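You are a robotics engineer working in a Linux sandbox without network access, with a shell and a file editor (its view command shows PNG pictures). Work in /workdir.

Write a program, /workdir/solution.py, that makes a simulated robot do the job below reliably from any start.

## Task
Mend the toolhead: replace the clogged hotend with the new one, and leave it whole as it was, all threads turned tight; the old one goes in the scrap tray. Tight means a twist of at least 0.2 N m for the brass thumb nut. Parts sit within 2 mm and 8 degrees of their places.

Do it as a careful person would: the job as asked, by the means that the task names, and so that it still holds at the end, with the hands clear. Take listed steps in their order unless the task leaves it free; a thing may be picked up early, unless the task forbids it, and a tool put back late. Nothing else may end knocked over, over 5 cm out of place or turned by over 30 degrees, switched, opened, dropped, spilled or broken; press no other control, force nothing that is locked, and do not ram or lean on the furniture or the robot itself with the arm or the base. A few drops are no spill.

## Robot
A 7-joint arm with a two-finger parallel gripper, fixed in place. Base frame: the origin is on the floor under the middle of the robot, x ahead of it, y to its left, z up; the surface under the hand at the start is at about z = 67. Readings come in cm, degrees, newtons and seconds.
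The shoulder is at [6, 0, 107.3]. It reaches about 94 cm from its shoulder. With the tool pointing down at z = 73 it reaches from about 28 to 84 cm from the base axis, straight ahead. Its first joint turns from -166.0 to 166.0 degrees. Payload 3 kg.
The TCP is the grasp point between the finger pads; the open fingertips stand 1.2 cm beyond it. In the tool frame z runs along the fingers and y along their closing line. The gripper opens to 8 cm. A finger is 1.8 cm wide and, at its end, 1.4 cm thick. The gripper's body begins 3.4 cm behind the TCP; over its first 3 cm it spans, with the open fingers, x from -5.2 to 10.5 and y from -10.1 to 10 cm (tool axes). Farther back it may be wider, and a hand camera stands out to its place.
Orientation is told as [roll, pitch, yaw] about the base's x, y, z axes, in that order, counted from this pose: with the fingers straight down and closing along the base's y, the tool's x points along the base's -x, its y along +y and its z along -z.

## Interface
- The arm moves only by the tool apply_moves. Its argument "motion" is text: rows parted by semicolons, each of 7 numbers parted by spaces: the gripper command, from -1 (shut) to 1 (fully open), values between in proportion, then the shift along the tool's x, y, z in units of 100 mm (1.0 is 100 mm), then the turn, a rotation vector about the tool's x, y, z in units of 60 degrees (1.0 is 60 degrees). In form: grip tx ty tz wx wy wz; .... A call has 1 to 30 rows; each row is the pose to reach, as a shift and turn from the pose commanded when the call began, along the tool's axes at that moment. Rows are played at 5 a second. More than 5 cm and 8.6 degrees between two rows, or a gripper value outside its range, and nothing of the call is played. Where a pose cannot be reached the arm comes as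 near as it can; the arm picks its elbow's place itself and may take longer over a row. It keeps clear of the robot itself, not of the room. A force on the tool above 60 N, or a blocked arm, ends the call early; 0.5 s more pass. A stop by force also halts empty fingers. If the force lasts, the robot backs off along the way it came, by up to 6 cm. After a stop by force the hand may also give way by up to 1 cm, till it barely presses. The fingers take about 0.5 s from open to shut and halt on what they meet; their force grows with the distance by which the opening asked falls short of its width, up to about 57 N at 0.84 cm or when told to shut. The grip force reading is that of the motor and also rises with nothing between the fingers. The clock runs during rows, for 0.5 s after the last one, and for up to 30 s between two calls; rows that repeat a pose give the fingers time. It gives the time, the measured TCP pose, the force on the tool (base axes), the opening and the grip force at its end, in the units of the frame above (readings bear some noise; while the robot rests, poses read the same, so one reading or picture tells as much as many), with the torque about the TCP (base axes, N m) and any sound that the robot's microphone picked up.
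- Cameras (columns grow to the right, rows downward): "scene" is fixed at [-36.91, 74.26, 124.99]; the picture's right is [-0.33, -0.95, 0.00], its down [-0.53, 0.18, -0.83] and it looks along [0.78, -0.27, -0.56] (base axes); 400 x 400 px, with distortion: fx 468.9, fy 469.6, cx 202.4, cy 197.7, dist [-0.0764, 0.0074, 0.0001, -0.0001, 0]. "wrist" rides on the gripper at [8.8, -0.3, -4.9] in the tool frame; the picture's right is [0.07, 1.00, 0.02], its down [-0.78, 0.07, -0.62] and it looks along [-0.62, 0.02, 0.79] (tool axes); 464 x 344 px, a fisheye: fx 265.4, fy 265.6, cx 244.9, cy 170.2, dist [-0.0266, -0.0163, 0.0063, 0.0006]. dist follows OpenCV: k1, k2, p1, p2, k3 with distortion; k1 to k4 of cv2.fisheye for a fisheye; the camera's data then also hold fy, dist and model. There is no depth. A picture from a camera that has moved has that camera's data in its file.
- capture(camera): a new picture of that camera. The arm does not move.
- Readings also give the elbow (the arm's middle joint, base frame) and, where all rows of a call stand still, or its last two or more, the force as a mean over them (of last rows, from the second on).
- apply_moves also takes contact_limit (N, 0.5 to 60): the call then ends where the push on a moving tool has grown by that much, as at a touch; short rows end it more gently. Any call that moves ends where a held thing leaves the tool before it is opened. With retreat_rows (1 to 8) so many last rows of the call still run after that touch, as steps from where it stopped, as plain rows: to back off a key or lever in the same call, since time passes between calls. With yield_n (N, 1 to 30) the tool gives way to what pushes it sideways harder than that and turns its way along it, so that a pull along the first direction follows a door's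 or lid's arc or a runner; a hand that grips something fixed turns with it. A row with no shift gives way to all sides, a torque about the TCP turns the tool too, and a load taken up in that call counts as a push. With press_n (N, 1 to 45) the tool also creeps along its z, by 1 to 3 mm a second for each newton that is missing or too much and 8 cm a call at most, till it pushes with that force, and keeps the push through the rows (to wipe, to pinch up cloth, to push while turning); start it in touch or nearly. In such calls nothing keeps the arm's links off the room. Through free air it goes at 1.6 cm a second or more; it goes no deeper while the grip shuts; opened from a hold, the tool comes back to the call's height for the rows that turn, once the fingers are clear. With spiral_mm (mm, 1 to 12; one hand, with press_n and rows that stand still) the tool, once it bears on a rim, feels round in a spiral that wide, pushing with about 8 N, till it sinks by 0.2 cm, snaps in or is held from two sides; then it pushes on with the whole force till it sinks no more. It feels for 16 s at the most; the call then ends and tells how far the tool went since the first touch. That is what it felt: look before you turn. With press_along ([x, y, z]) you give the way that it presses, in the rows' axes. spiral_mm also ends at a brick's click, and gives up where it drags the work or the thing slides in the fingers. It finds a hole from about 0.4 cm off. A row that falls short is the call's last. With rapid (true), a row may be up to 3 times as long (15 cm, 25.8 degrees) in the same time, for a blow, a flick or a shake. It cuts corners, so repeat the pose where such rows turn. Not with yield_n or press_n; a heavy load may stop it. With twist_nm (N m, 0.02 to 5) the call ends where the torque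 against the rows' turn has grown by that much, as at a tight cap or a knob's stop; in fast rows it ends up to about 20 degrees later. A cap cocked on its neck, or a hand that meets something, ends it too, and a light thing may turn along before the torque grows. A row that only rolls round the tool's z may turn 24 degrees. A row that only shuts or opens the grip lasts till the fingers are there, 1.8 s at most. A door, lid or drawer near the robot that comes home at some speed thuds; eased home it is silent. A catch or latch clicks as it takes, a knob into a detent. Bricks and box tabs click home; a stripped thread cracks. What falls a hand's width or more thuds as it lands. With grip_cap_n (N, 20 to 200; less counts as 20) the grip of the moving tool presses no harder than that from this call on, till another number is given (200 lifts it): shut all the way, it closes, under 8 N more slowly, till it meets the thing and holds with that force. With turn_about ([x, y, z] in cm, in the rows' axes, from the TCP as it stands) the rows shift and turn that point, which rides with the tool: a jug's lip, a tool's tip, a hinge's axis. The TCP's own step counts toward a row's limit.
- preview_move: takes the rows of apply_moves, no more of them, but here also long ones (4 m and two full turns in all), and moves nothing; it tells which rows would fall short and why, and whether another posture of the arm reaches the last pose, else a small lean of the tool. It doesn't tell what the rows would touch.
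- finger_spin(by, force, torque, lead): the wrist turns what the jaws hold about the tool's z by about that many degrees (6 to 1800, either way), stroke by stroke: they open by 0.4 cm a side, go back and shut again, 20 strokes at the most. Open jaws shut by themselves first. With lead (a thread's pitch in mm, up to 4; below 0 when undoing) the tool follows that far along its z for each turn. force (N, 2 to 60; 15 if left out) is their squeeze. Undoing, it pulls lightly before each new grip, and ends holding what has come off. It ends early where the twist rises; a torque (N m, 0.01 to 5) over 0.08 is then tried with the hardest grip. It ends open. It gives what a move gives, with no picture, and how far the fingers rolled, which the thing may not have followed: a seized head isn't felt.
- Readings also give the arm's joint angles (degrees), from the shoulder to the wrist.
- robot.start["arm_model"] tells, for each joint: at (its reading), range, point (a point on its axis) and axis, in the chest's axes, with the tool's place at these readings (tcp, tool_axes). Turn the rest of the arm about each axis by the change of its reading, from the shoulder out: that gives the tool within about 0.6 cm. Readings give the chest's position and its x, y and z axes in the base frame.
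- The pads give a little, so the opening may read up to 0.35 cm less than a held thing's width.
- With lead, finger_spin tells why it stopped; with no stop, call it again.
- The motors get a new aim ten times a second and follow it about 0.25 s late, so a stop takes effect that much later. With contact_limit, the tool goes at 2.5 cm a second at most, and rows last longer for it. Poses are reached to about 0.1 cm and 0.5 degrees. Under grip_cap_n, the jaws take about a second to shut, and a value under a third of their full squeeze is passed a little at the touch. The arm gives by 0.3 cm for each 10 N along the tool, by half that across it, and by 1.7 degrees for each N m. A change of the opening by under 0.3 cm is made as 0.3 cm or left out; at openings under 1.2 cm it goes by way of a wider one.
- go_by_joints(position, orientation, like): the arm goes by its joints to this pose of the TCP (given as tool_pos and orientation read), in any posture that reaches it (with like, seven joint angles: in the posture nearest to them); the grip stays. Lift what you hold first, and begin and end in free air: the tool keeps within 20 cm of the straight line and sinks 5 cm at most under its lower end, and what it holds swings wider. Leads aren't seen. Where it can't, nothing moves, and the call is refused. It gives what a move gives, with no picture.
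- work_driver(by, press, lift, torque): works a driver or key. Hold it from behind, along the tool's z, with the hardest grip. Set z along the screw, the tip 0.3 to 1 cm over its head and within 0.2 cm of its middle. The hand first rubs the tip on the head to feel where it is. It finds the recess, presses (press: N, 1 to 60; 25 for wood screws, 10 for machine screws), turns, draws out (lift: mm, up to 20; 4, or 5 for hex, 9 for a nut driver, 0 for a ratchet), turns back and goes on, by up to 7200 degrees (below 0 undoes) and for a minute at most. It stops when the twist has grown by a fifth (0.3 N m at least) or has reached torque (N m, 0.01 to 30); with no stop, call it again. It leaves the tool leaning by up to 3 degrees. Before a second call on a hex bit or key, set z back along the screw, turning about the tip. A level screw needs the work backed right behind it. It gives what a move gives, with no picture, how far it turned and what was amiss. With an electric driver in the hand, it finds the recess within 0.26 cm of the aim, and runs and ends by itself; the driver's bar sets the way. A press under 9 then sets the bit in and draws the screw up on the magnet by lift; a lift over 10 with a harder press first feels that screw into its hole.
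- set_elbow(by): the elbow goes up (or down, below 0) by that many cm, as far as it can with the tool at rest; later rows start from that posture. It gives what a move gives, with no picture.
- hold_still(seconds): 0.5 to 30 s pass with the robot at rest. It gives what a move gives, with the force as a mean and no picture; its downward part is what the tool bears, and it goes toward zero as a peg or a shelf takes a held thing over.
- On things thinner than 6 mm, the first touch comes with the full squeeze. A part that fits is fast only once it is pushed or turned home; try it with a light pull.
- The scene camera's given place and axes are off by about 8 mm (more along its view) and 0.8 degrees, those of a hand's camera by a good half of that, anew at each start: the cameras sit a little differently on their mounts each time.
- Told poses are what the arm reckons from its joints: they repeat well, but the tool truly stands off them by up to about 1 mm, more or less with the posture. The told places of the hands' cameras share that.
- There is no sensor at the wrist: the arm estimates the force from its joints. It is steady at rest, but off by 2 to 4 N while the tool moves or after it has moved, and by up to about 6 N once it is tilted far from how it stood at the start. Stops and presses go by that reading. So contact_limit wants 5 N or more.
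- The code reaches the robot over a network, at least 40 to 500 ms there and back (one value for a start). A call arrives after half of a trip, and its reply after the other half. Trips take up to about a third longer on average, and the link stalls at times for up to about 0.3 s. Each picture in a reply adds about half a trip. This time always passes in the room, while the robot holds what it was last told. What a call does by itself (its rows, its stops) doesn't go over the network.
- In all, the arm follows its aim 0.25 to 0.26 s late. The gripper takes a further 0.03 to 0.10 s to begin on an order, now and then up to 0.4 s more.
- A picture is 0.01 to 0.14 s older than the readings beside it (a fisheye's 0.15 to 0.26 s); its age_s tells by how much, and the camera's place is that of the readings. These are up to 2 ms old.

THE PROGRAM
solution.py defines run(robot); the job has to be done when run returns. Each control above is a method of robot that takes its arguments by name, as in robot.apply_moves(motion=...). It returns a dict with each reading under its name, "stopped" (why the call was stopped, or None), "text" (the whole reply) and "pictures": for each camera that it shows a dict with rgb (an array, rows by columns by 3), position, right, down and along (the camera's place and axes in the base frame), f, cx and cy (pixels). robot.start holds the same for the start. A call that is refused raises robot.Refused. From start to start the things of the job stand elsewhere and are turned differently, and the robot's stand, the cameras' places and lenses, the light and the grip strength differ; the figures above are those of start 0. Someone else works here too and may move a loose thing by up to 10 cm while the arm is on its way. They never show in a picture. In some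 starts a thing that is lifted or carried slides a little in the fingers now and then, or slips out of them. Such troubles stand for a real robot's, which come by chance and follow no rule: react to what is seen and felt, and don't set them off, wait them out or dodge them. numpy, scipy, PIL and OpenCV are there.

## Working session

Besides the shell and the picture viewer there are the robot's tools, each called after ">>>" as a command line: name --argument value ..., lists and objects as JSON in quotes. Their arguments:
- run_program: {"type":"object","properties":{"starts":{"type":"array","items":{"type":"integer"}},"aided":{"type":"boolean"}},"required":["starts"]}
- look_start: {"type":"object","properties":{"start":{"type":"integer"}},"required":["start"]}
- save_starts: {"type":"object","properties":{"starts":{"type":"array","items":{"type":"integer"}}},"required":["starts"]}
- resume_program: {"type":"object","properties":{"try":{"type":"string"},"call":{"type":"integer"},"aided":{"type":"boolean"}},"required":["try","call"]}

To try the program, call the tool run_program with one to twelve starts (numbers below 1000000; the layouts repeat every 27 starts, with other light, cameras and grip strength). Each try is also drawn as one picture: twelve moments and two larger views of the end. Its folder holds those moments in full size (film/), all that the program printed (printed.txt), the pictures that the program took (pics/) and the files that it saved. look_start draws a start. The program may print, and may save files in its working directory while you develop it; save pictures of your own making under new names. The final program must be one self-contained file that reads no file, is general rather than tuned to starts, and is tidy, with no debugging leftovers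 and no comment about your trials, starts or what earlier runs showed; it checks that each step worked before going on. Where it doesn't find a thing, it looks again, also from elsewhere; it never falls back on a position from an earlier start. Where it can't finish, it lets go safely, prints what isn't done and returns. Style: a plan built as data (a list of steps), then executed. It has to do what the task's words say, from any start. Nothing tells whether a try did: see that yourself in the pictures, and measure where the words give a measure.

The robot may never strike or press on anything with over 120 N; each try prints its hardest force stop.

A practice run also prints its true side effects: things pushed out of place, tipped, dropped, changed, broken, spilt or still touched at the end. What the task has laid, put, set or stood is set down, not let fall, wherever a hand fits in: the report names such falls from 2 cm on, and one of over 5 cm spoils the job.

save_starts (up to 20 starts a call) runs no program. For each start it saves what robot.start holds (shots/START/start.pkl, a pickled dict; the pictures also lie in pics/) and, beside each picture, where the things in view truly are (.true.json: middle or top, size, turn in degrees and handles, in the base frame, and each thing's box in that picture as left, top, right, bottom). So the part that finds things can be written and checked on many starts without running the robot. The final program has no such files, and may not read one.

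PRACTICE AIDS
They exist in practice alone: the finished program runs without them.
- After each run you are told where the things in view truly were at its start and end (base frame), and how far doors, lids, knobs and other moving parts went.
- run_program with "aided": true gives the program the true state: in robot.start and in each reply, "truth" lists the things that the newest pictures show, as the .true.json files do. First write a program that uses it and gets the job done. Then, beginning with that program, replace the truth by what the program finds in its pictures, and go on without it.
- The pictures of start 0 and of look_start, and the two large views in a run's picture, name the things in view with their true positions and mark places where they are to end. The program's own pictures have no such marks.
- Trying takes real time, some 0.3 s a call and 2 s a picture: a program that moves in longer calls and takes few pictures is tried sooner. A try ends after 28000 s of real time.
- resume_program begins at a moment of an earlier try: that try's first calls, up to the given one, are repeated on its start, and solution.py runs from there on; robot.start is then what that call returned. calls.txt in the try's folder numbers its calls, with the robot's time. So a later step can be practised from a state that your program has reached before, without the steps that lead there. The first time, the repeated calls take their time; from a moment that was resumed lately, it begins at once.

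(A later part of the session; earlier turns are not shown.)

>>> run_program --starts '[2,4,17,26,5,8,10,12,13,14,15,16]' --aided true

```text
start 2: the program ran to its end; ended at 465 s after 245 calls; force stops 1, the hardest at 60 N; side effects: none; picture: runs/030_start2/film.png
truly, at the start (base frame, cm): new hotend middle [29.7, 66.5, 68.3], turned -89.0 degrees; fan shroud middle [19.0, 72.9, 71.6], turned -43.0 degrees; brass thumb nut middle [15.6, 76.1, 72.2], turned 177.0 degrees; brass thumb nut middle [22.5, 69.6, 72.2], turned 91.0 degrees; clogged hotend middle [19.0, 72.8, 69.7], turned -43.0 degrees; scrap tray top [8.7, 83.3, 67.6], turned -40.0 degrees
truly, at the end (base frame, cm): new hotend middle [29.7, 66.5, 68.3], turned -89.0 degrees; fan shroud middle [9.5, 62.6, 68.0], turned -43.0 degrees; brass thumb nut middle [6.4, 72.5, 68.2], turned 91.0 degrees; brass thumb nut middle [19.6, 60.2, 68.2], turned 5.0 degrees; clogged hotend middle [15.5, 54.4, 68.3], turned -43.0 degrees; scrap tray top [8.7, 83.3, 67.6], turned -40.0 degrees; scrap tray middle [8.7, 83.3, 68.6], turned -40.0 degrees; levelling wheel middle [0.6, 90.1, 68.1], turned -86.0 degrees; toolhead leaflet middle [44.5, 85.3, 80.0], turned -42.0 degrees
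put the clogged hotend in the scrap tray: the tray's floor is not where it was expected
put the clogged hotend in the scrap tray: the tray's floor is not where it was expected
put the clogged hotend in the scrap tray: the tray's floor is not where it was expected
put the clogged hotend in the scrap tray: the tray's floor is not where it was expected
put the clogged hotend in the scrap tray: the tray's floor is not where it was expected
put the clogged hotend in the scrap tray: the tray's floor is not where it was expected
Not done: put the clogged hotend in the scrap tray; fit the new hotend; put the shroud back; start the right nut; tighten the right nut; start the left nut; tighten the left nut; check the finished toolhead

start 4: the program ran to its end; ended at 775 s after 441 calls; force stops 0; side effects: none; picture: runs/030_start4/film.png
truly, at the start (base frame, cm): new hotend middle [26.3, 76.5, 71.1], turned 75.0 degrees; fan shroud middle [21.6, 70.5, 74.3], turned -41.0 degrees; brass thumb nut middle [18.0, 73.7, 75.0], turned 125.0 degrees; brass thumb nut middle [25.2, 67.4, 75.1], turned 125.0 degrees; clogged hotend middle [21.6, 70.5, 72.4], turned -41.0 degrees; scrap tray top [11.3, 79.5, 70.4], turned -42.0 degrees; linear bearing middle [-11.3, 83.2, 71.1], turned -60.0 degrees
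truly, at the end (base frame, cm): new hotend middle [21.6, 70.4, 72.4], turned -41.0 degrees; fan shroud middle [21.6, 70.5, 74.3], turned -41.0 degrees; brass thumb nut middle [18.0, 73.7, 75.0], turned -105.0 degrees; brass thumb nut middle [25.2, 67.4, 75.0], turned 46.0 degrees; clogged hotend middle [11.3, 79.5, 71.4], turned -53.0 degrees; scrap tray top [11.3, 79.5, 70.4], turned -42.0 degrees; scrap tray middle [11.3, 79.5, 71.3], turned -42.0 degrees; toolhead leaflet middle [41.6, 88.7, 83.0], turned -59.0 degrees; levelling wheel middle [-1.3, 90.2, 70.8], turned -64.0 degrees; linear bearing middle [-7.3, 85.5, 71.1], turned -60.0 degrees; linear bearing middle [-11.3, 83.2, 71.1], turned -60.0 degrees; levelling wheel middle [4.0, 102.0, 70.8], turned -55.0 degrees; bearing rest middle [-11.4, 87.9, 70.3], turned -60.0 degrees; levelling wheel middle [-5.0, 97.4, 70.8], turned -79.0 degrees; linear bearing middle [-11.4, 92.5, 71.1], turned -60.0 degrees; linear bearing middle [-15.4, 90.2, 71.1], turned -60.0 degrees
The right nut is tightened to about 0.35 N m.
The left nut is tightened to about 0.36 N m.
The toolhead is mended.

start 17: the program ran to its end; ended at 885 s after 433 calls; force stops 0; side effects: none; picture: runs/030_start17/film.png
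truly, at the start (base frame, cm): new hotend middle [25.4, 66.1, 79.4], turned -47.0 degrees; fan shroud middle [17.2, 58.8, 82.8], turned -46.0 degrees; brass thumb nut middle [13.7, 62.4, 83.5], turned -46.0 degrees; brass thumb nut middle [20.8, 55.2, 83.6], turned 59.0 degrees; clogged hotend middle [17.2, 58.7, 80.8], turned -46.0 degrees; scrap tray top [2.8, 71.0, 78.6], turned -64.0 degrees
truly, at the end (base frame, cm): new hotend middle [17.2, 58.7, 80.8], turned -46.0 degrees; fan shroud middle [17.2, 58.8, 82.8], turned -46.0 degrees; brass thumb nut middle [13.7, 62.4, 83.5], turned -58.0 degrees; brass thumb nut middle [20.8, 55.2, 83.5], turned -31.0 degrees; clogged hotend middle [2.8, 71.0, 79.8], turned -40.0 degrees; scrap tray top [2.8, 71.0, 78.7], turned -64.0 degrees; scrap tray middle [2.8, 71.0, 79.7], turned -64.0 degrees; toolhead leaflet middle [28.3, 86.0, 93.5], turned -43.0 degrees; levelling wheel middle [0.1, 85.8, 79.1], turned 7.0 degrees; levelling wheel middle [-7.6, 80.8, 79.1], turned -92.0 degrees; levelling wheel middle [-13.2, 88.3, 79.1], turned -20.0 degrees; linear bearing middle [-22.9, 77.0, 79.4], turned -81.0 degrees
The right nut is tightened to about 0.46 N m.
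The left nut is tightened to about 0.46 N m.
The toolhead is mended.

start 26: the program ran to its end; ended at 1401 s after 907 calls; force stops 0; side effects: none; picture: runs/030_start26/film.png
truly, at the start (base frame, cm): new hotend middle [45.2, 51.4, 78.1], turned 34.0 degrees; fan shroud middle [33.1, 64.9, 81.7], turned -50.0 degrees; brass thumb nut middle [29.7, 69.0, 82.5], turned -144.0 degrees; brass thumb nut middle [36.5, 60.9, 82.4], turned 55.0 degrees; clogged hotend middle [33.0, 64.9, 79.6], turned -50.0 degrees; scrap tray top [22.9, 80.0, 77.3], turned -63.0 degrees
truly, at the end (base frame, cm): 
fit the new hotend: the new hotend has not gone into its place
fit the new hotend: the new hotend has slipped out of the fingers
start the right nut: the right nut has slipped out of the fingers
start the right nut: the right nut cannot be taken squarely
start the right nut: the right nut has slipped out of the fingers
start the right nut: the right nut cannot be taken squarely
start the right nut: the right nut cannot be taken squarely
start the right nut: the right nut has slipped out of the fingers
Not done: start the right nut; tighten the right nut; start the left nut; tighten the left nut; check the finished toolhead

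start 5: the program ran to its end; ended at 868 s after 444 calls; force stops 0; side effects: none; picture: runs/030_start5/film.png
truly, at the start (base frame, cm): new hotend middle [25.3, 56.0, 68.7], turned 75.0 degrees; fan shroud middle [13.3, 61.6, 71.7], turned -44.0 degrees; brass thumb nut middle [10.1, 64.7, 72.3], turned -44.0 degrees; brass thumb nut middle [16.4, 58.5, 72.4], turned -149.0 degrees; clogged hotend middle [13.2, 61.6, 69.9], turned -44.0 degrees; scrap tray top [2.9, 71.7, 68.1], turned -62.0 degrees; red t-shirt middle [48.1, 30.0, 67.9], its own corners (two of the hem, then the upper outer ends) [[44.8, 6.9, 67.9], [25.0, 26.3, 68.0], [39.6, 51.5, 68.0], [69.8, 21.8, 68.0]], the middle of its top edge [59.8, 41.9, 67.9], 100% lying open
truly, at the end (base frame, cm): new hotend middle [13.2, 61.6, 69.9], turned -44.0 degrees; fan shroud middle [13.2, 61.7, 71.7], turned -45.0 degrees; brass thumb nut middle [10.1, 64.7, 72.3], turned -129.0 degrees; brass thumb nut middle [16.4, 58.5, 72.3], turned 43.0 degrees; clogged hotend middle [2.9, 71.6, 69.1], turned -40.0 degrees; scrap tray top [2.9, 71.7, 68.1], turned -62.0 degrees; scrap tray middle [2.9, 71.7, 69.1], turned -62.0 degrees; levelling wheel middle [-7.0, 78.4, 68.5], turned -2.0 degrees; levelling wheel middle [-1.2, 83.7, 68.5], turned 0.0 degrees; linear bearing middle [-14.9, 69.5, 68.8], turned -49.0 degrees; linear bearing middle [-18.0, 66.9, 68.8], turned -49.0 degrees; toolhead leaflet middle [38.8, 74.4, 79.1], turned -61.0 degrees; bearing rest middle [-18.9, 71.0, 68.1], turned -49.0 degrees; linear bearing middle [-19.9, 75.2, 68.8], turned -49.0 degrees; levelling wheel middle [-11.5, 87.1, 68.5], turned -31.0 degrees; levelling wheel middle [-4.9, 93.2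, 68.5], turned -24.0 degrees
The right nut is tightened to about 0.33 N m.
The left nut is tightened to about 0.38 N m.
The toolhead is mended.

start 8: the program ran to its end; ended at 1606 s after 759 calls; force stops 0; side effects: none; picture: runs/030_start8/film.png
truly, at the start (base frame, cm): new hotend middle [44.8, 57.8, 64.4], turned 54.0 degrees; fan shroud middle [27.5, 63.7, 67.5], turned -1.0 degrees; brass thumb nut middle [23.1, 63.8, 68.0], turned -1.0 degrees; brass thumb nut middle [32.0, 63.6, 68.0], turned -1.0 degrees; clogged hotend middle [27.5, 63.6, 65.7], turned -1.0 degrees; scrap tray top [13.0, 65.8, 63.8], turned 5.0 degrees; linear bearing middle [-2.9, 48.6, 64.5], turned -20.0 degrees; linear bearing middle [-10.0, 51.1, 64.5], turned -20.0 degrees; linear bearing middle [-1.6, 52.3, 64.5], turned -20.0 degrees; bearing rest middle [-5.8, 51.7, 63.8], turned -20.0 degrees; linear bearing middle [-8.7, 54.8, 64.5], turned -20.0 degrees; belt clamp middle [-25.2, 45.8, 64.1], turned 2.0 degrees; levelling wheel middle [-9.7, 62.4, 64.2], turned -13.0 degrees; levelling wheel middle [-7.1, 69.3, 64.2], turned -42.0 degrees; heated bed middle [-23.8, 64.7, 65.0], turned -9.0 degrees; scrap tray middle [13.0, 65.8, 64.7], turned 5.0 degrees
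truly, at the end (base frame, cm): new hotend middle [27.5, 63.6, 65.7], turned 0.0 degrees; fan shroud middle [27.6, 63.7, 67.5], turned -1.0 degrees; brass thumb nut middle [23.1, 63.8, 68.0], turned 37.0 degrees; brass thumb nut middle [32.0, 63.6, 68.0], turned 91.0 degrees; clogged hotend middle [13.1, 65.5, 64.8], turned 1.0 degrees; scrap tray top [13.0, 65.8, 63.8], turned 5.0 degrees; scrap tray middle [13.0, 65.8, 64.7], turned 5.0 degrees; toolhead leaflet middle [29.0, 91.0, 76.3], turned -4.0 degrees; levelling wheel middle [-1.2, 73.6, 64.2], turned -35.0 degrees; linear bearing middle [-1.6, 52.3, 64.5], turned -20.0 degrees; linear bearing middle [-2.9, 48.6, 64.5], turned -20.0 degrees; levelling wheel middle [-7.1, 69.3, 64.2], turned -42.0 degrees; bearing rest middle [-5.8, 51.7, 63.8], turned -20.0 degrees; levelling wheel middle [-9.7, 62.4, 64.2], turned -13.0 degrees; linear bearing middle [-8.7, 54.8, 64.5], turned -20.0 degrees; levelling wheel middle [-9.3, 76.4, 64.2], turned -51.0 degrees
put the shroud back: the shroud is no longer where it was
The right nut is tightened to about 0.40 N m.
tighten the left nut: the left nut does not go down
tighten the left nut: the left nut does not go down
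tighten the left nut: the left nut does not go down
tighten the left nut: the left nut does not go down
tighten the left nut: the left nut does not go down
tighten the left nut: the left nut does not go down
Not done: tighten the left nut; check the finished toolhead

start 10: the program ran to its end; ended at 670 s after 386 calls; force stops 0; side effects: none; picture: runs/030_start10/film.png
truly, at the start (base frame, cm): new hotend middle [45.3, -32.4, 73.1], turned 49.0 degrees; fan shroud middle [53.7, -17.2, 76.7], turned -138.0 degrees; brass thumb nut middle [57.6, -13.7, 77.4], turned -138.0 degrees; brass thumb nut middle [49.8, -20.8, 77.6], turned 74.0 degrees; clogged hotend middle [53.7, -17.2, 74.6], turned -138.0 degrees; scrap tray top [68.0, -8.3, 72.3], turned -138.0 degrees; red t-shirt middle [15.1, -54.6, 72.1], its own corners (two of the hem, then the upper outer ends) [[-10.8, -49.2, 72.1], [12.5, -28.2, 72.2], [40.0, -46.4, 72.2], [4.3, -78.5, 72.2]], the middle of its top edge [27.7, -68.5, 72.1], 100% lying open
truly, at the end (base frame, cm): new hotend middle [53.7, -17.1, 74.6], turned -138.0 degrees; fan shroud middle [53.7, -17.2, 76.7], turned -139.0 degrees; brass thumb nut middle [57.6, -13.7, 77.4], turned -119.0 degrees; brass thumb nut middle [49.8, -20.8, 77.4], turned -12.0 degrees; clogged hotend middle [68.0, -8.5, 73.5], turned -140.0 degrees; scrap tray top [68.1, -8.3, 72.3], turned -138.0 degrees; scrap tray middle [68.1, -8.3, 73.3], turned -138.0 degrees; levelling wheel middle [72.8, 2.9, 72.8], turned -115.0 degrees; linear bearing middle [68.6, 12.2, 73.1], turned 174.0 degrees; levelling wheel middle [83.5, -5.1, 72.8], turned -175.0 degrees; toolhead leaflet middle [79.5, -37.4, 85.8], turned -139.0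 degrees; linear bearing middle [77.1, 11.3, 73.1], turned 174.0 degrees; linear bearing middle [69.0, 16.7, 73.1], turned 174.0 degrees; bearing rest middle [73.1, 14.0, 72.3], turned 174.0 degrees; levelling wheel middle [85.0, 6.3, 72.8], turned -168.0 degrees; linear bearing middle [77.5, 15.8, 73.1], turned 174.0 degrees
The right nut is tightened to about 0.61 N m.
The left nut is tightened to about 0.59 N m.
The toolhead is mended.

start 12: the program ran to its end; ended at 780 s after 388 calls; force stops 0; side effects: none; picture: runs/030_start12/film.png
truly, at the start (base frame, cm): new hotend middle [45.1, 48.8, 70.9], turned 36.0 degrees; fan shroud middle [59.1, 41.4, 74.4], turned -89.0 degrees; brass thumb nut middle [59.0, 46.5, 75.1], turned 0.0 degrees; brass thumb nut middle [59.2, 36.2, 75.2], turned -23.0 degrees; clogged hotend middle [59.1, 41.4, 72.3], turned -89.0 degrees; scrap tray top [57.8, 59.0, 70.1], turned -106.0 degrees; red t-shirt middle [62.3, -11.8, 69.9], its own corners (two of the hem, then the upper outer ends) [[42.8, -27.0, 69.9], [42.1, 2.3, 70.0], [71.6, 10.8, 70.0], [72.8, -33.9, 70.0]], the middle of its top edge [79.9, -11.3, 69.9], 100% lying open
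truly, at the end (base frame, cm): new hotend middle [59.1, 41.4, 72.3], turned -89.0 degrees; fan shroud middle [59.2, 41.4, 74.4], turned -89.0 degrees; brass thumb nut middle [59.0, 46.5, 75.1], turned -49.0 degrees; brass thumb nut middle [59.2, 36.2, 75.1], turned -139.0 degrees; clogged hotend middle [57.5, 58.9, 71.2], turned -91.0 degrees; scrap tray top [57.8, 59.1, 70.1], turned -106.0 degrees; scrap tray middle [57.8, 59.1, 71.0], turned -106.0 degrees; toolhead leaflet middle [82.3, 46.4, 82.7], turned -100.0 degrees; levelling wheel middle [58.8, 71.6, 70.5], turned -75.0 degrees; levelling wheel middle [70.3, 73.0, 70.5], turned -113.0 degrees; linear bearing middle [44.6, 75.3, 70.8], turned -91.0 degrees; linear bearing middle [39.8, 75.4, 70.8], turned -91.0 degrees; levelling wheel middle [59.9, 82.1, 70.5], turned -129.0 degrees; bearing rest middle [42.3, 78.9, 70.1], turned -91.0 degrees; levelling wheel middle [69.2, 82.0, 70.5], turned -118.0 degrees; linear bearing middle [44.7, 82.4, 70.8], turned -91.0 degrees
The right nut is tightened to about 0.53 N m.
The left nut is tightened to about 0.54 N m.
The toolhead is mended.

start 13: the program ran to its end; ended at 1164 s after 587 calls; force stops 0; side effects: none; picture: runs/030_start13/film.png
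truly, at the start (base frame, cm): new hotend middle [33.2, 47.4, 74.4], turned 66.0 degrees; fan shroud middle [22.7, 56.2, 78.1], turned -48.0 degrees; brass thumb nut middle [19.1, 60.1, 78.8], turned -48.0 degrees; brass thumb nut middle [26.3, 52.2, 78.8], turned 28.0 degrees; clogged hotend middle [22.6, 56.1, 75.9], turned -48.0 degrees; scrap tray top [14.7, 68.4, 73.6], turned -51.0 degrees; scrap tray middle [14.7, 68.4, 74.6], turned -51.0 degrees; toolhead leaflet middle [42.6, 77.9, 86.7], turned -43.0 degrees; linear bearing middle [-3.0, 71.3, 74.3], turned -64.0 degrees; linear bearing middle [-7.6, 69.1, 74.3], turned -64.0 degrees; levelling wheel middle [5.1, 81.5, 74.1], turned 8.0 degrees
truly, at the end (base frame, cm): new hotend middle [22.7, 56.1, 75.9], turned -48.0 degrees; fan shroud middle [22.7, 56.2, 78.1], turned -48.0 degrees; brass thumb nut middle [9.4, 56.2, 74.3], turned -131.0 degrees; brass thumb nut middle [26.3, 52.2, 78.8], turned -73.0 degrees; clogged hotend middle [14.5, 68.2, 74.8], turned -50.0 degrees; scrap tray top [14.7, 68.5, 73.6], turned -51.0 degrees; scrap tray middle [14.7, 68.5, 74.6], turned -51.0 degrees; toolhead leaflet middle [42.6, 77.9, 86.7], turned -43.0 degrees; linear bearing middle [-3.0, 71.3, 74.3], turned -64.0 degrees; levelling wheel middle [5.1, 81.5, 74.1], turned 8.0 degrees; levelling wheel middle [11.8, 86.2, 74.1], turned -76.0 degrees; linear bearing middle [-7.6, 69.1, 74.3], turned -64.0 degrees; bearing rest middle [-7.0, 73.7, 73.6], turned -64.0 degrees
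tighten the right nut: the right nut does not go down
tighten the right nut: the right nut does not go down
tighten the right nut: the right nut does not go down
tighten the right nut: the right nut does not go down
tighten the right nut: the right nut does not go down
tighten the right nut: the right nut does not go down
Not done: tighten the right nut; start the left nut; tighten the left nut; check the finished toolhead

start 14: the program ran to its end; ended at 787 s after 440 calls; force stops 0; side effects: none; picture: runs/030_start14/film.png
truly, at the start (base frame, cm): new hotend middle [32.7, 57.6, 71.2], turned -169.0 degrees; fan shroud middle [48.0, 47.6, 74.8], turned -84.0 degrees; brass thumb nut middle [47.4, 52.8, 75.6], turned 23.0 degrees; brass thumb nut middle [48.6, 42.5, 75.6], turned 167.0 degrees; clogged hotend middle [48.0, 47.6, 72.7], turned -84.0 degrees; scrap tray top [47.2, 63.6, 70.5], turned -97.0 degrees; scrap tray middle [47.2, 63.6, 71.5], turned -97.0 degrees; toolhead leaflet middle [79.8, 43.7, 83.2], turned -98.0 degrees
truly, at the end (base frame, cm): new hotend middle [47.9, 47.7, 72.7], turned -84.0 degrees; fan shroud middle [48.0, 47.7, 74.8], turned -84.0 degrees; brass thumb nut middle [47.4, 52.8, 75.5], turned 106.0 degrees; brass thumb nut middle [48.6, 42.5, 75.5], turned -9.0 degrees; clogged hotend middle [47.2, 63.6, 71.6], turned -80.0 degrees; scrap tray top [47.2, 63.6, 70.5], turned -97.0 degrees; scrap tray middle [47.2, 63.6, 71.5], turned -97.0 degrees; levelling wheel middle [47.0, 83.2, 70.9], turned -69.0 degrees; levelling wheel middle [55.9, 81.5, 70.9], turned -63.0 degrees; toolhead leaflet middle [79.8, 43.7, 83.2], turned -98.0 degrees; linear bearing middle [29.1, 80.3, 71.2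], turned -53.0 degrees; linear bearing middle [32.7, 82.9, 71.2], turned -53.0 degrees; levelling wheel middle [37.6, 88.0, 70.9], turned -85.0 degrees; bearing rest middle [28.5, 84.8, 70.4], turned -53.0 degrees; linear bearing middle [24.3, 86.7, 71.2], turned -53.0 degrees
set the left nut aside: the left nut has slipped out of the fingers
The right nut is tightened to about 0.53 N m.
start the left nut: the left nut has slipped out of the fingers
The left nut is tightened to about 0.52 N m.
The toolhead is mended.

start 15: the program ran to its end; ended at 1695 s after 1039 calls; force stops 0; side effects: none; picture: runs/030_start15/film.png
truly, at the start (base frame, cm): new hotend middle [37.7, 71.0, 68.2], turned 149.0 degrees; fan shroud middle [28.9, 66.7, 71.2], turned -43.0 degrees; brass thumb nut middle [25.7, 69.8, 71.8], turned 149.0 degrees; brass thumb nut middle [32.2, 63.6, 71.8], turned -43.0 degrees; clogged hotend middle [28.9, 66.7, 69.4], turned -43.0 degrees; scrap tray top [17.1, 71.7, 67.5], turned -38.0 degrees; red t-shirt middle [69.3, 31.1, 67.4], its own corners (two of the hem, then the upper outer ends) [[66.2, 6.8, 67.3], [45.1, 26.7, 67.4], [59.9, 53.4, 67.5], [92.1, 22.9, 67.5]], the middle of its top edge [81.2, 43.7, 67.3], 100% lying open
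truly, at the end (base frame, cm): 
set the right nut aside: the right nut has slipped out of the fingers
set the right nut aside: the right nut has slipped out of the fingers
start the right nut: the right nut cannot be taken squarely
start the right nut: the right nut cannot be taken squarely
start the right nut: the right nut cannot be taken squarely
start the right nut: the right nut cannot be taken squarely
start the right nut: the right nut cannot be taken squarely
start the right nut: the right nut has slipped out of the fingers
Not done: start the right nut; tighten the right nut; start the left nut; tighten the left nut; check the finished toolhead

start 16: the program ran to its end; ended at 747 s after 421 calls; force stops 0; side effects: none; picture: runs/030_start16/film.png
truly, at the start (base frame, cm): new hotend middle [12.0, 67.2, 67.5], turned 25.0 degrees; fan shroud middle [25.8, 66.9, 70.5], turned -50.0 degrees; brass thumb nut middle [23.0, 70.3, 71.2], turned 47.0 degrees; brass thumb nut middle [28.6, 63.5, 71.2], turned 124.0 degrees; clogged hotend middle [25.7, 66.9, 68.7], turned -50.0 degrees; scrap tray top [14.2, 79.9, 66.9], turned -39.0 degrees
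truly, at the end (base frame, cm): new hotend middle [25.7, 66.9, 68.7], turned -50.0 degrees; fan shroud middle [25.7, 66.9, 70.5], turned -50.0 degrees; brass thumb nut middle [23.0, 70.3, 71.1], turned 67.0 degrees; brass thumb nut middle [28.6, 63.5, 71.1], turned -76.0 degrees; clogged hotend middle [14.6, 79.5, 67.9], turned -69.0 degrees; scrap tray top [14.4, 79.4, 66.9], turned -39.0 degrees; scrap tray middle [14.4, 79.4, 67.8], turned -39.0 degrees; toolhead leaflet middle [42.8, 82.6, 78.7], turned -53.0 degrees; levelling wheel middle [11.1, 91.4, 67.3], turned -42.0 degrees; linear bearing middle [-3.5, 81.6, 67.6], turned -70.0 degrees; levelling wheel middle [3.8, 91.0, 67.3], turned -38.0 degrees; linear bearing middle [-7.3, 80.3, 67.6], turned -70.0 degrees; bearing rest middle [-6.7, 84.6, 66.9], turned -70.0 degrees; linear bearing middle [-6.1, 88.9, 67.6], turned -70.0 degrees; levelling wheel middle [2.7, 97.7, 67.3], turned -78.0 degrees; linear bearing middle [-9.9, 87.5, 67.6], turned -70.0 degrees
The right nut is tightened to about 0.44 N m.
The left nut is tightened to about 0.54 N m.
The toolhead is mended.
```

```bash
cd /workdir && ls && ls dev && wc -l dev/*.py dev/src/* 2>/dev/null; cat dev/build.sh
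```

```text
__pycache__
dev
pics
runs
shots
solution.py
src
start0
base.py
build.sh
cam.py
dims.py
ed.py
exp_shroud.py
lg.sh
mont.py
rect.py
shape.py
st.sh
t1.py
t2.py
t3.py
t4.py
t5.py
tail.py
v.py
v0.py
   48 dev/base.py
   14 dev/cam.py
   28 dev/dims.py
    6 dev/ed.py
   81 dev/exp_shroud.py
   16 dev/mont.py
   23 dev/rect.py
   77 dev/shape.py
   16 dev/t1.py
   11 dev/t2.py
   16 dev/t3.py
   21 dev/t4.py
   20 dev/t5.py
   48 dev/tail.py
   43 dev/v.py
   46 dev/v0.py
  514 total
#!/bin/bash
# build.sh [final] | build.sh dev [extra.py]
cd /workdir
if [ "$1" = final ]; then cat src/*.py | grep -v '#dev$' > solution.py; else cat src/*.py dev/tail.py $2 > solution.py; fi
python -m py_compile solution.py && wc -l solution.py
```

```bash
cd /workdir && wc -l src/*.py && cat src/10_geometry.py src/20_shapes.py src/30_camera.py
```

```text
   57 src/10_geometry.py
  173 src/20_shapes.py
  135 src/30_camera.py
   93 src/40_finding.py
  100 src/45_parts.py
  191 src/47_scene.py
  162 src/50_arm.py
  244 src/60_handler.py
  252 src/70_job.py
   46 src/80_plan.py
 1453 total
import itertools

import cv2
import numpy as np
from scipy import ndimage
from scipy.spatial.transform import Rotation


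# ---------------------------------------------------------------- geometry (cm, degrees)

def shift(x=0.0, y=0.0, z=0.0):
    pose = np.eye(4)
    pose[:3, 3] = x, y, z
    return pose


def turn(x=0.0, y=0.0, z=0.0):
    """The rotation by a rotation vector, as a pose."""
    pose = np.eye(4)
    pose[:3, :3] = cv2.Rodrigues(np.radians([x, y, z], dtype=float))[0]
    return pose


def grow(scale):
    return np.diag([scale, scale, scale, 1.0])


def apply(pose, points):
    return np.asarray(points, float) @ pose[:3, :3].T + pose[:3, 3]


def unit(vectors):
    return vectors / (np.linalg.norm(vectors, axis=-1, keepdims=True) + 1e-12)


def wrap(angle):
    return (angle + 180.0) % 360.0 - 180.0


def heading(vector):
    return np.degrees(np.arctan2(vector[1], vector[0]))


def angle_between(a, b):
    return np.degrees(np.arccos(np.clip(unit(a) @ unit(b), -1, 1)))


inv = np.linalg.inv
norm = np.linalg.norm
UP = np.array([0.0, 0.0, 1.0])
DOWN = np.diag([-1.0, 1.0, -1.0, 1.0])  # the tool's axes with the fingers straight down


def tool_pose(reading):
    pose = shift(*reading["tool_pos"])
    pose[:3, :3] = Rotation.from_euler("xyz", reading["orientation"], degrees=True).as_matrix()
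    return pose @ DOWN


# ---------------------------------------------------------------- what things look like

def tone(rgb):
    """Colours as (brightness, red against green, yellow against blue) on a log scale, where
    a colour cast is a mere offset."""
    mix = np.array([[0.2, 0.2, 0.2], [0.707, -0.707, 0.0], [0.408, 0.408, -0.816]], np.float32)
    return np.log(np.maximum(np.asarray(rgb, np.float32), 0) + 10) @ mix.T


# The usual tone of each paint, counted from white.
PAINTS = {
    "bench": (-0.15, 0.07, 0.22), "paper": (-0.22, 0.03, 0.06), "white": (0.0, 0.0, 0.0),
    "grey": (-0.2, -0.01, -0.04), "green": (-0.15, -0.07, 0.06), "slate": (-0.57, -0.01, 0.0),
    "steel": (-0.31, 0.02, 0.02), "orange": (-0.43, 0.37, 0.64), "black": (-0.8, 0.0, -0.04),
    "brass": (-0.45, 0.17, 0.9), "knurl": (-0.73, 0.41, 1.2), "hole": (-1.2, 0.25, 0.65),
    "blue": (-0.4, -0.34, -0.63), "burnt": (-0.78, 0.11, 0.15), "red": (-0.55, 0.64, 0.47),
    "hand": (-0.22, 0.03, 0.06),
}
TONES = np.array(list(PAINTS.values()), np.float32)
PAINT = {name: index for index, name in enumerate(PAINTS)}


def box(paint, x, y, z):
    return paint, (x, y, z), (0, 0, 0)


def post(paint, x, y, radius, z):
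    return paint, ((x - radius, x + radius), (y - radius, y + radius), z), (1, 1, 0)


def rod(paint, x, radius):
    return paint, (x, (-radius, radius), (-radius, radius)), (0, 1, 1)


class Shape:
    """A thing made of painted boxes and cylinders."""

    def __init__(self, solids, scale=1.0):
        paints, spans, rounds = zip(*solids)
        spans = scale * np.array(spans, float)
        self.paint = np.array([PAINT[paint] for paint in paints])
        self.middle, self.half = spans.mean(2), np.ptp(spans, axis=2) / 2
        self.round = np.array(rounds, bool)
        self.radius = norm(np.abs(spans).max(2), axis=1).max()
        self.skin = self.outline(np.full(3, 50.0), 0.4)[0]

    def cast(self, pose, origin, rays):
        """How far each ray goes till it meets the shape, and the paint that it meets."""
        back = inv(pose)
        origin, rays = apply(back, origin), rays @ back[:3, :3].T
        near = norm(np.cross(unit(rays), origin), axis=1) < self.radius
        start = (origin - self.middle) / self.half
        way = rays[near, None] / self.half + 1e-12
        a = (way ** 2 * self.round).sum(2) + 1e-12
        b = (way * start * self.round).sum(2)
        root = b * b - a * ((start ** 2 * self.round).sum(1) - 1)
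        chord = np.sqrt(np.maximum(root, 0))
        enter = np.maximum((-start / way - 1 / np.abs(way)).max(2), (-b - chord) / a)
        leave = np.minimum((-start / way + 1 / np.abs(way)).min(2), (-b + chord) / a)
        hits = np.where((root > 0) & (enter < leave) & (enter > 0), enter, np.inf)
        depth, paint = np.full(len(rays), np.inf), np.zeros(len(rays), int)
        depth[near], paint[near] = hits.min(1), self.paint[hits.argmin(1)]
        return depth, paint

    def outline(self, eye, spacing):
        """Points, with their directions, on the edges and on the contours as seen from eye."""
        points, along, axes = [], [], np.eye(3)
        for middle, half, curved in zip(self.middle, self.half, self.round):
            if curved.any():
                (u, v), (axis,) = axes[curved], axes[~curved]
                count = int(2 * np.pi * (half @ u) / spacing) + 6
                angles = np.linspace(0, 2 * np.pi, count, endpoint=False)[:, None]
                for end in (-1, 1) if half @ axis > 0.02 else (0,):
                    points.append(middle + half * (np.cos(angles) * u + np.sin(angles) * v + end * axis))
                    along.append(np.cos(angles) * v - np.sin(angles) * u)
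                seen = (eye - middle) / half
                graze = np.arccos(1 / max(np.hypot(seen @ u, seen @ v), 1.0))
                sides = np.arctan2(seen @ v, seen @ u) + np.array([-graze, graze])
                lines = [(np.cos(side) * u + np.sin(side) * v, axis) for side in sides]
            else:
                lines = [(a * axes[i - 1] + b * axes[i - 2], axes[i])
                         for i in range(3) for a in (-1, 1) for b in (-1, 1)]
            for corner, axis in lines:
                count = int(2 * (half @ axis) / spacing)
                places = (2 * np.arange(count)[:, None] + 1) / max(count, 1) - 1
                points.append(middle + half * (corner + places * axis))
                along.append(np.tile(axis, (count, 1)))
        return np.vstack(points), np.vstack(along)


def cast(bodies, origin, rays):
    """The depth and the paint of the nearest of these bodies, (shape, pose), along each ray."""
    depth, paint = np.full(len(rays), np.inf), np.full(len(rays), PAINT["bench"])
    for shape, pose in bodies:
        reach, hit = shape.cast(pose, origin, rays)
        paint = np.where(reach < depth, hit, paint)
        depth = np.minimum(depth, reach)
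    return depth, paint


# The toolhead's design, for a shroud 12 cm long; its true size is measured. The x axis runs along
# the hotend away from the nozzle, y along the shroud, and z up from the bench.
SIDES = (-1, 1)
STUD_Y, STUD_TOP, POST_TOP = 4.85, 4.87, 3.67
CRADLE = np.array([-0.05, 0.0, 2.45])
PLATE_TOP, FAN_TOP, NUT_TOP = 0.41, 1.5, 1.83
MOUNT = [
    box("grey", (-5.48, 5.52), (-7.68, 7.68), (0, 0.8)),
    box("white", (-5.33, -4.15), (-4.36, 4.36), (0.5, 0.82)),
    box("green", (-3.48, 3.85), (-6.05, 6.05), (1.31, 1.33)),
    *(post("green", 0, side * STUD_Y, 0.86, (1.33, POST_TOP)) for side in SIDES),
    *(post("steel", 0, side * STUD_Y, 0.28, (POST_TOP, STUD_TOP)) for side in SIDES),
    *(box("slate", (-2.7, -1.65), (side * 1.15, side * 1.66), (1.33, 2.5)) for side in SIDES),
    *(box("slate", (2.0, 2.47), (side * 0.63, side * 1.75), (1.33, 3.16)) for side in SIDES),
]
SHROUD = [
    box("orange", (-2.13, 2.13), (-6.0, 6.0), (0, PLATE_TOP)),
    box("black", (-1.88, 1.88), (-1.88, 1.88), (PLATE_TOP, FAN_TOP)),
    post("white", 0, 0, 0.63, (FAN_TOP, FAN_TOP + 0.02)),
    *(post("white", 1.59 * a, 1.59 * b, 0.19, (FAN_TOP, FAN_TOP + 0.02)) for a in SIDES for b in SIDES),
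    *(post("hole", 0, side * STUD_Y, 0.33, (PLATE_TOP, PLATE_TOP + 0.01)) for side in SIDES),
]
NUT = [
    post("knurl", 0, 0, 1.18, (0.79, NUT_TOP)),
    post("knurl", 0, 0, 0.7, (0, 0.79)),
    post("brass", 0, 0, 1.18, (NUT_TOP, NUT_TOP + 0.01)),
    post("hole", 0, 0, 0.3, (NUT_TOP, NUT_TOP + 0.02)),
    post("brass", 0, 0, 1.17, (0.78, 0.79)),
    post("brass", 0, 0, 0.69, (-0.01, 0)),
    post("hole", 0, 0, 0.3, (-0.02, 0)),
]


def hotend(block, body, nozzle):
    return [
        box(block, (-2.69, -1.6), (-1.04, 1.04), (-1.04, 1.04)),
        rod(nozzle, (-3.2, -2.69), 0.25),
        rod(body, (-1.38, 1.3), 1.05),
        rod(body, (-1.6, 2.56), 0.6),
        rod(body, (1.65, 1.97), 0.75),
        rod(body, (2.56, 2.95), 0.75),
        rod("black", (2.95, 3.2), 0.33),
    ]


def tray(length, width, height):
    x, y, wall = length / 2, width / 2, 0.35
    return [
        box("red", (-x, x), (-y, y), (0, 0.4)),
        *(box("red", (side * x, side * (x - wall)), (-y, y), (0, height)) for side in SIDES),
        *(box("red", (-x, x), (side * y, side * (y - wall)), (0, height)) for side in SIDES),
    ]


# The hand in the tool's frame; a finger is counted from its pad.
TIP = 1.25
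FINGER = Shape([
    box("hand", (-0.95, 0.95), (0.0, 1.45), (-1.1, TIP)),
    box("hand", (-0.95, 0.95), (0.7, 2.2), (-2.2, -0.9)),
    box("hand", (-0.95, 0.95), (1.3, 3.2), (-3.4, -1.9)),
])
PALM = Shape([
    box("hand", (-2.6, 2.6), (-10.1, 10.1), (-6.4, -3.4)),
    box("hand", (-5.2, 0.0), (-5.0, 5.0), (-6.4, -4.6)),
])
CAMERA = Shape([box("hand", (2.6, 10.5), (-3.0, 3.0), (-6.4, -4.4))])


def hand(tool, opening):
    """The fingers and the palm as bodies."""
    return [(FINGER, tool @ turn(z=side) @ shift(y=opening / 2)) for side in (0, 180)] + [(PALM, tool)]


# ---------------------------------------------------------------- pictures

LENS_EDGE = 1.0  # the fisheye shows nothing farther than this from its axis (radians)


class View:
    """A picture with its lens, the camera's told pose and the hand as it stood."""

    def __init__(self, picture, hand=(), eye=np.eye(4)):
        self.rgb = np.asarray(picture["rgb"], np.float32)
        self.focal = np.array([picture["f"], picture.get("fy", picture["f"])])
        self.centre = np.array([picture["cx"], picture["cy"]])
        self.bend = np.r_[picture["dist"][3::-1], 1.0]
        axes = np.array([picture["right"], picture["down"], picture["along"]]).T
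        self.told = shift(*picture["position"])
        self.told[:3, :3] = Rotation.from_matrix(axes).as_matrix()
        self.hand = list(hand)
        self.eye = eye

    @property
    def pose(self):
        return self.told @ self.eye

    def project(self, points):
        local = apply(inv(self.pose), points)
        across = norm(local[..., :2], axis=-1, keepdims=True) + 1e-9
        angle = np.minimum(np.arctan2(across, local[..., 2:]), 1.5)
        bent = angle * np.polyval(self.bend, angle ** 2)
        return local[..., :2] / across * bent * self.focal + self.centre

    def rays(self, pixels):
        flat = (np.asarray(pixels, float) - self.centre) / self.focal
        bent = angle = norm(flat, axis=-1, keepdims=True) + 1e-9
        for _ in range(6):
            angle = bent / np.polyval(self.bend, np.minimum(angle, 1.5) ** 2)
        return np.concatenate([flat / bent * np.sin(angle), np.cos(angle)], -1) @ self.pose[:3, :3].T

    def on_level(self, pixels, z):
        """Where the rays through these pixels meet the level z."""
        origin, rays = self.pose[:3, 3], self.rays(pixels)
        return origin + rays * (z - origin[2]) / np.minimum(rays[..., 2:], -0.05)

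    def covers(self, pixels, margin=3):
        size = np.array(self.rgb.shape[1::-1])
        framed = np.all((pixels >= margin) & (pixels <= size - 1 - margin), -1)
        return framed & (norm((pixels - self.centre) / self.focal, axis=-1) < LENS_EDGE)

    def grid(self, step):
        """Every so-manieth pixel of the picture."""
        rows, columns = np.mgrid[0:self.rgb.shape[0]:step, 0:self.rgb.shape[1]:step]
        pixels = np.column_stack([columns.ravel(), rows.ravel()])
        return pixels[self.covers(pixels)]

    def colours(self, pixels):
        flat = np.asarray(pixels, np.float32).reshape(-1, 2)
        grid = np.resize(flat, (len(flat) // 1024 + 1, 1024, 2))
        found = cv2.remap(self.rgb, grid, None, cv2.INTER_CUBIC, borderMode=cv2.BORDER_REPLICATE)
        return found.reshape(-1, 3)[:len(flat)].reshape(*np.shape(pixels)[:-1], 3)

    def paints(self, bodies, pixels):
        """The depth and the paint that these bodies and the hand would show at the pixels."""
        return cast([*bodies, *self.hand], self.pose[:3, 3], self.rays(pixels))

    def edges(self, body, bodies, reach, spacing):
        """The body's visible edge points, each with the normal and place of the picture's edge
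        that matches it within reach (pixels), and how clear that edge is (0 to 1)."""
        shape, pose = body
        origin = self.pose[:3, 3]
        local_eye = apply(inv(pose), origin)
        points, along = shape.outline(local_eye, spacing * norm(local_eye) / self.focal[0])
        pixels = self.project(apply(pose, points))
        keep = self.covers(pixels)
        points, along, pixels = points[keep], along[keep], pixels[keep]
        tangent = unit(self.project(apply(pose, points + 0.01 * along)) - pixels)
        normal = tangent[:, ::-1] * [1, -1]
        depth, paint = self.paints(bodies, np.vstack([pixels, pixels - normal, pixels + normal]))
        _, before, after = paint.reshape(3, -1)
        contrast = TONES[after] - TONES[before]
        keep = ((depth[:len(points)] > norm(apply(pose, points) - origin, axis=1) - 0.08)
                & (before != PAINT["hand"]) & (after != PAINT["hand"]) & (before != after))
        points, pixels, tangent, normal, contrast = (
            a[keep] for a in (points, pixels, tangent, normal, contrast))

        steps = np.arange(-reach - 2, reach + 2.1, 0.5)
        line = pixels[:, None] + steps[:, None] * normal[:, None]
        profile = sum(self.colours(line + side * tangent[:, None]) for side in (-1, 0, 1)) / 3
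        toned = tone(profile)
        change = toned[:, 7:-1] - toned[:, 1:-7]
        size = norm(contrast, axis=1)[:, None]
        rise = np.einsum("nkc,nc->nk", change, contrast) / size
        rise = np.maximum(rise, 0) ** 3 / ((change ** 2).sum(-1) + 1e-6) / size
        best = np.argmax(rise * np.exp(-0.7 * (steps[4:-4] / reach) ** 2), 1)
        rows = np.arange(len(best))[:, None]
        clear = np.clip(2.5 * rise[rows[:, 0], best], 0, 1)

        near = profile[rows, best[:, None] + np.arange(9)]
        slope = np.einsum("nkc,nc->nk", np.diff(near, axis=1), near[:, 7] - near[:, 1])
        slope = np.maximum(slope - 0.3 * slope.max(1, keepdims=True, initial=0), 0) + 1e-6
        offset = steps[best + 4] + slope @ np.arange(-1.75, 2, 0.5) / slope.sum(1)
        return points, normal, pixels + offset[:, None] * normal, clear


def fit(views, build, spread, reaches=(6, 4, 2, 2), others=(), spacing=3.0):
    """Moves modelled bodies until their edges lie on those in the views.

    build(x) gives the bodies, as (shape, pose), for the parameters x; these start at zero and
    are expected within spread. Returns x and the share of the outlines that every view confirms."""
    spread = np.asarray(spread, float)
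    x = np.zeros(len(spread))
    for reach in reaches:
        bodies = build(x)
        matches = [(view, i, *view.edges(body, [*bodies, *others], reach, spacing))
                   for view in views for i, body in enumerate(bodies)]
        clear = np.concatenate([match[-1] for match in matches])
        if len(clear) < 12:
            return x, 0.0

        def misses(x):
            bodies = build(x)
            return np.concatenate([
                ((view.project(apply(bodies[i][1], points)) - seen) * normal).sum(1)
                for view, i, points, normal, seen, _ in matches])

        miss = misses(x)
        slopes = np.array([(misses(x + nudge) - miss) / 0.01 for nudge in np.diag(0.01 * spread)]).T
        step = np.zeros(len(x))
        for width in np.geomspace(reach, 0.2 * reach, 8):
            weighted = slopes.T * (0.3 * clear ** 2 / (1 + ((miss + slopes @ step) / width) ** 2) ** 2)
            step = np.linalg.solve(weighted @ slopes + np.eye(len(x)), -weighted @ miss - x / spread)
        x = x + step * spread
    agreed = clear * (np.abs(misses(x)) < 1.0)
    source = np.concatenate([np.full(len(match[-1]), views.index(match[0])) for match in matches])
    return x, min(agreed[source == i].sum() / max(np.sum(source == i), 12) for i in range(len(views)))
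```

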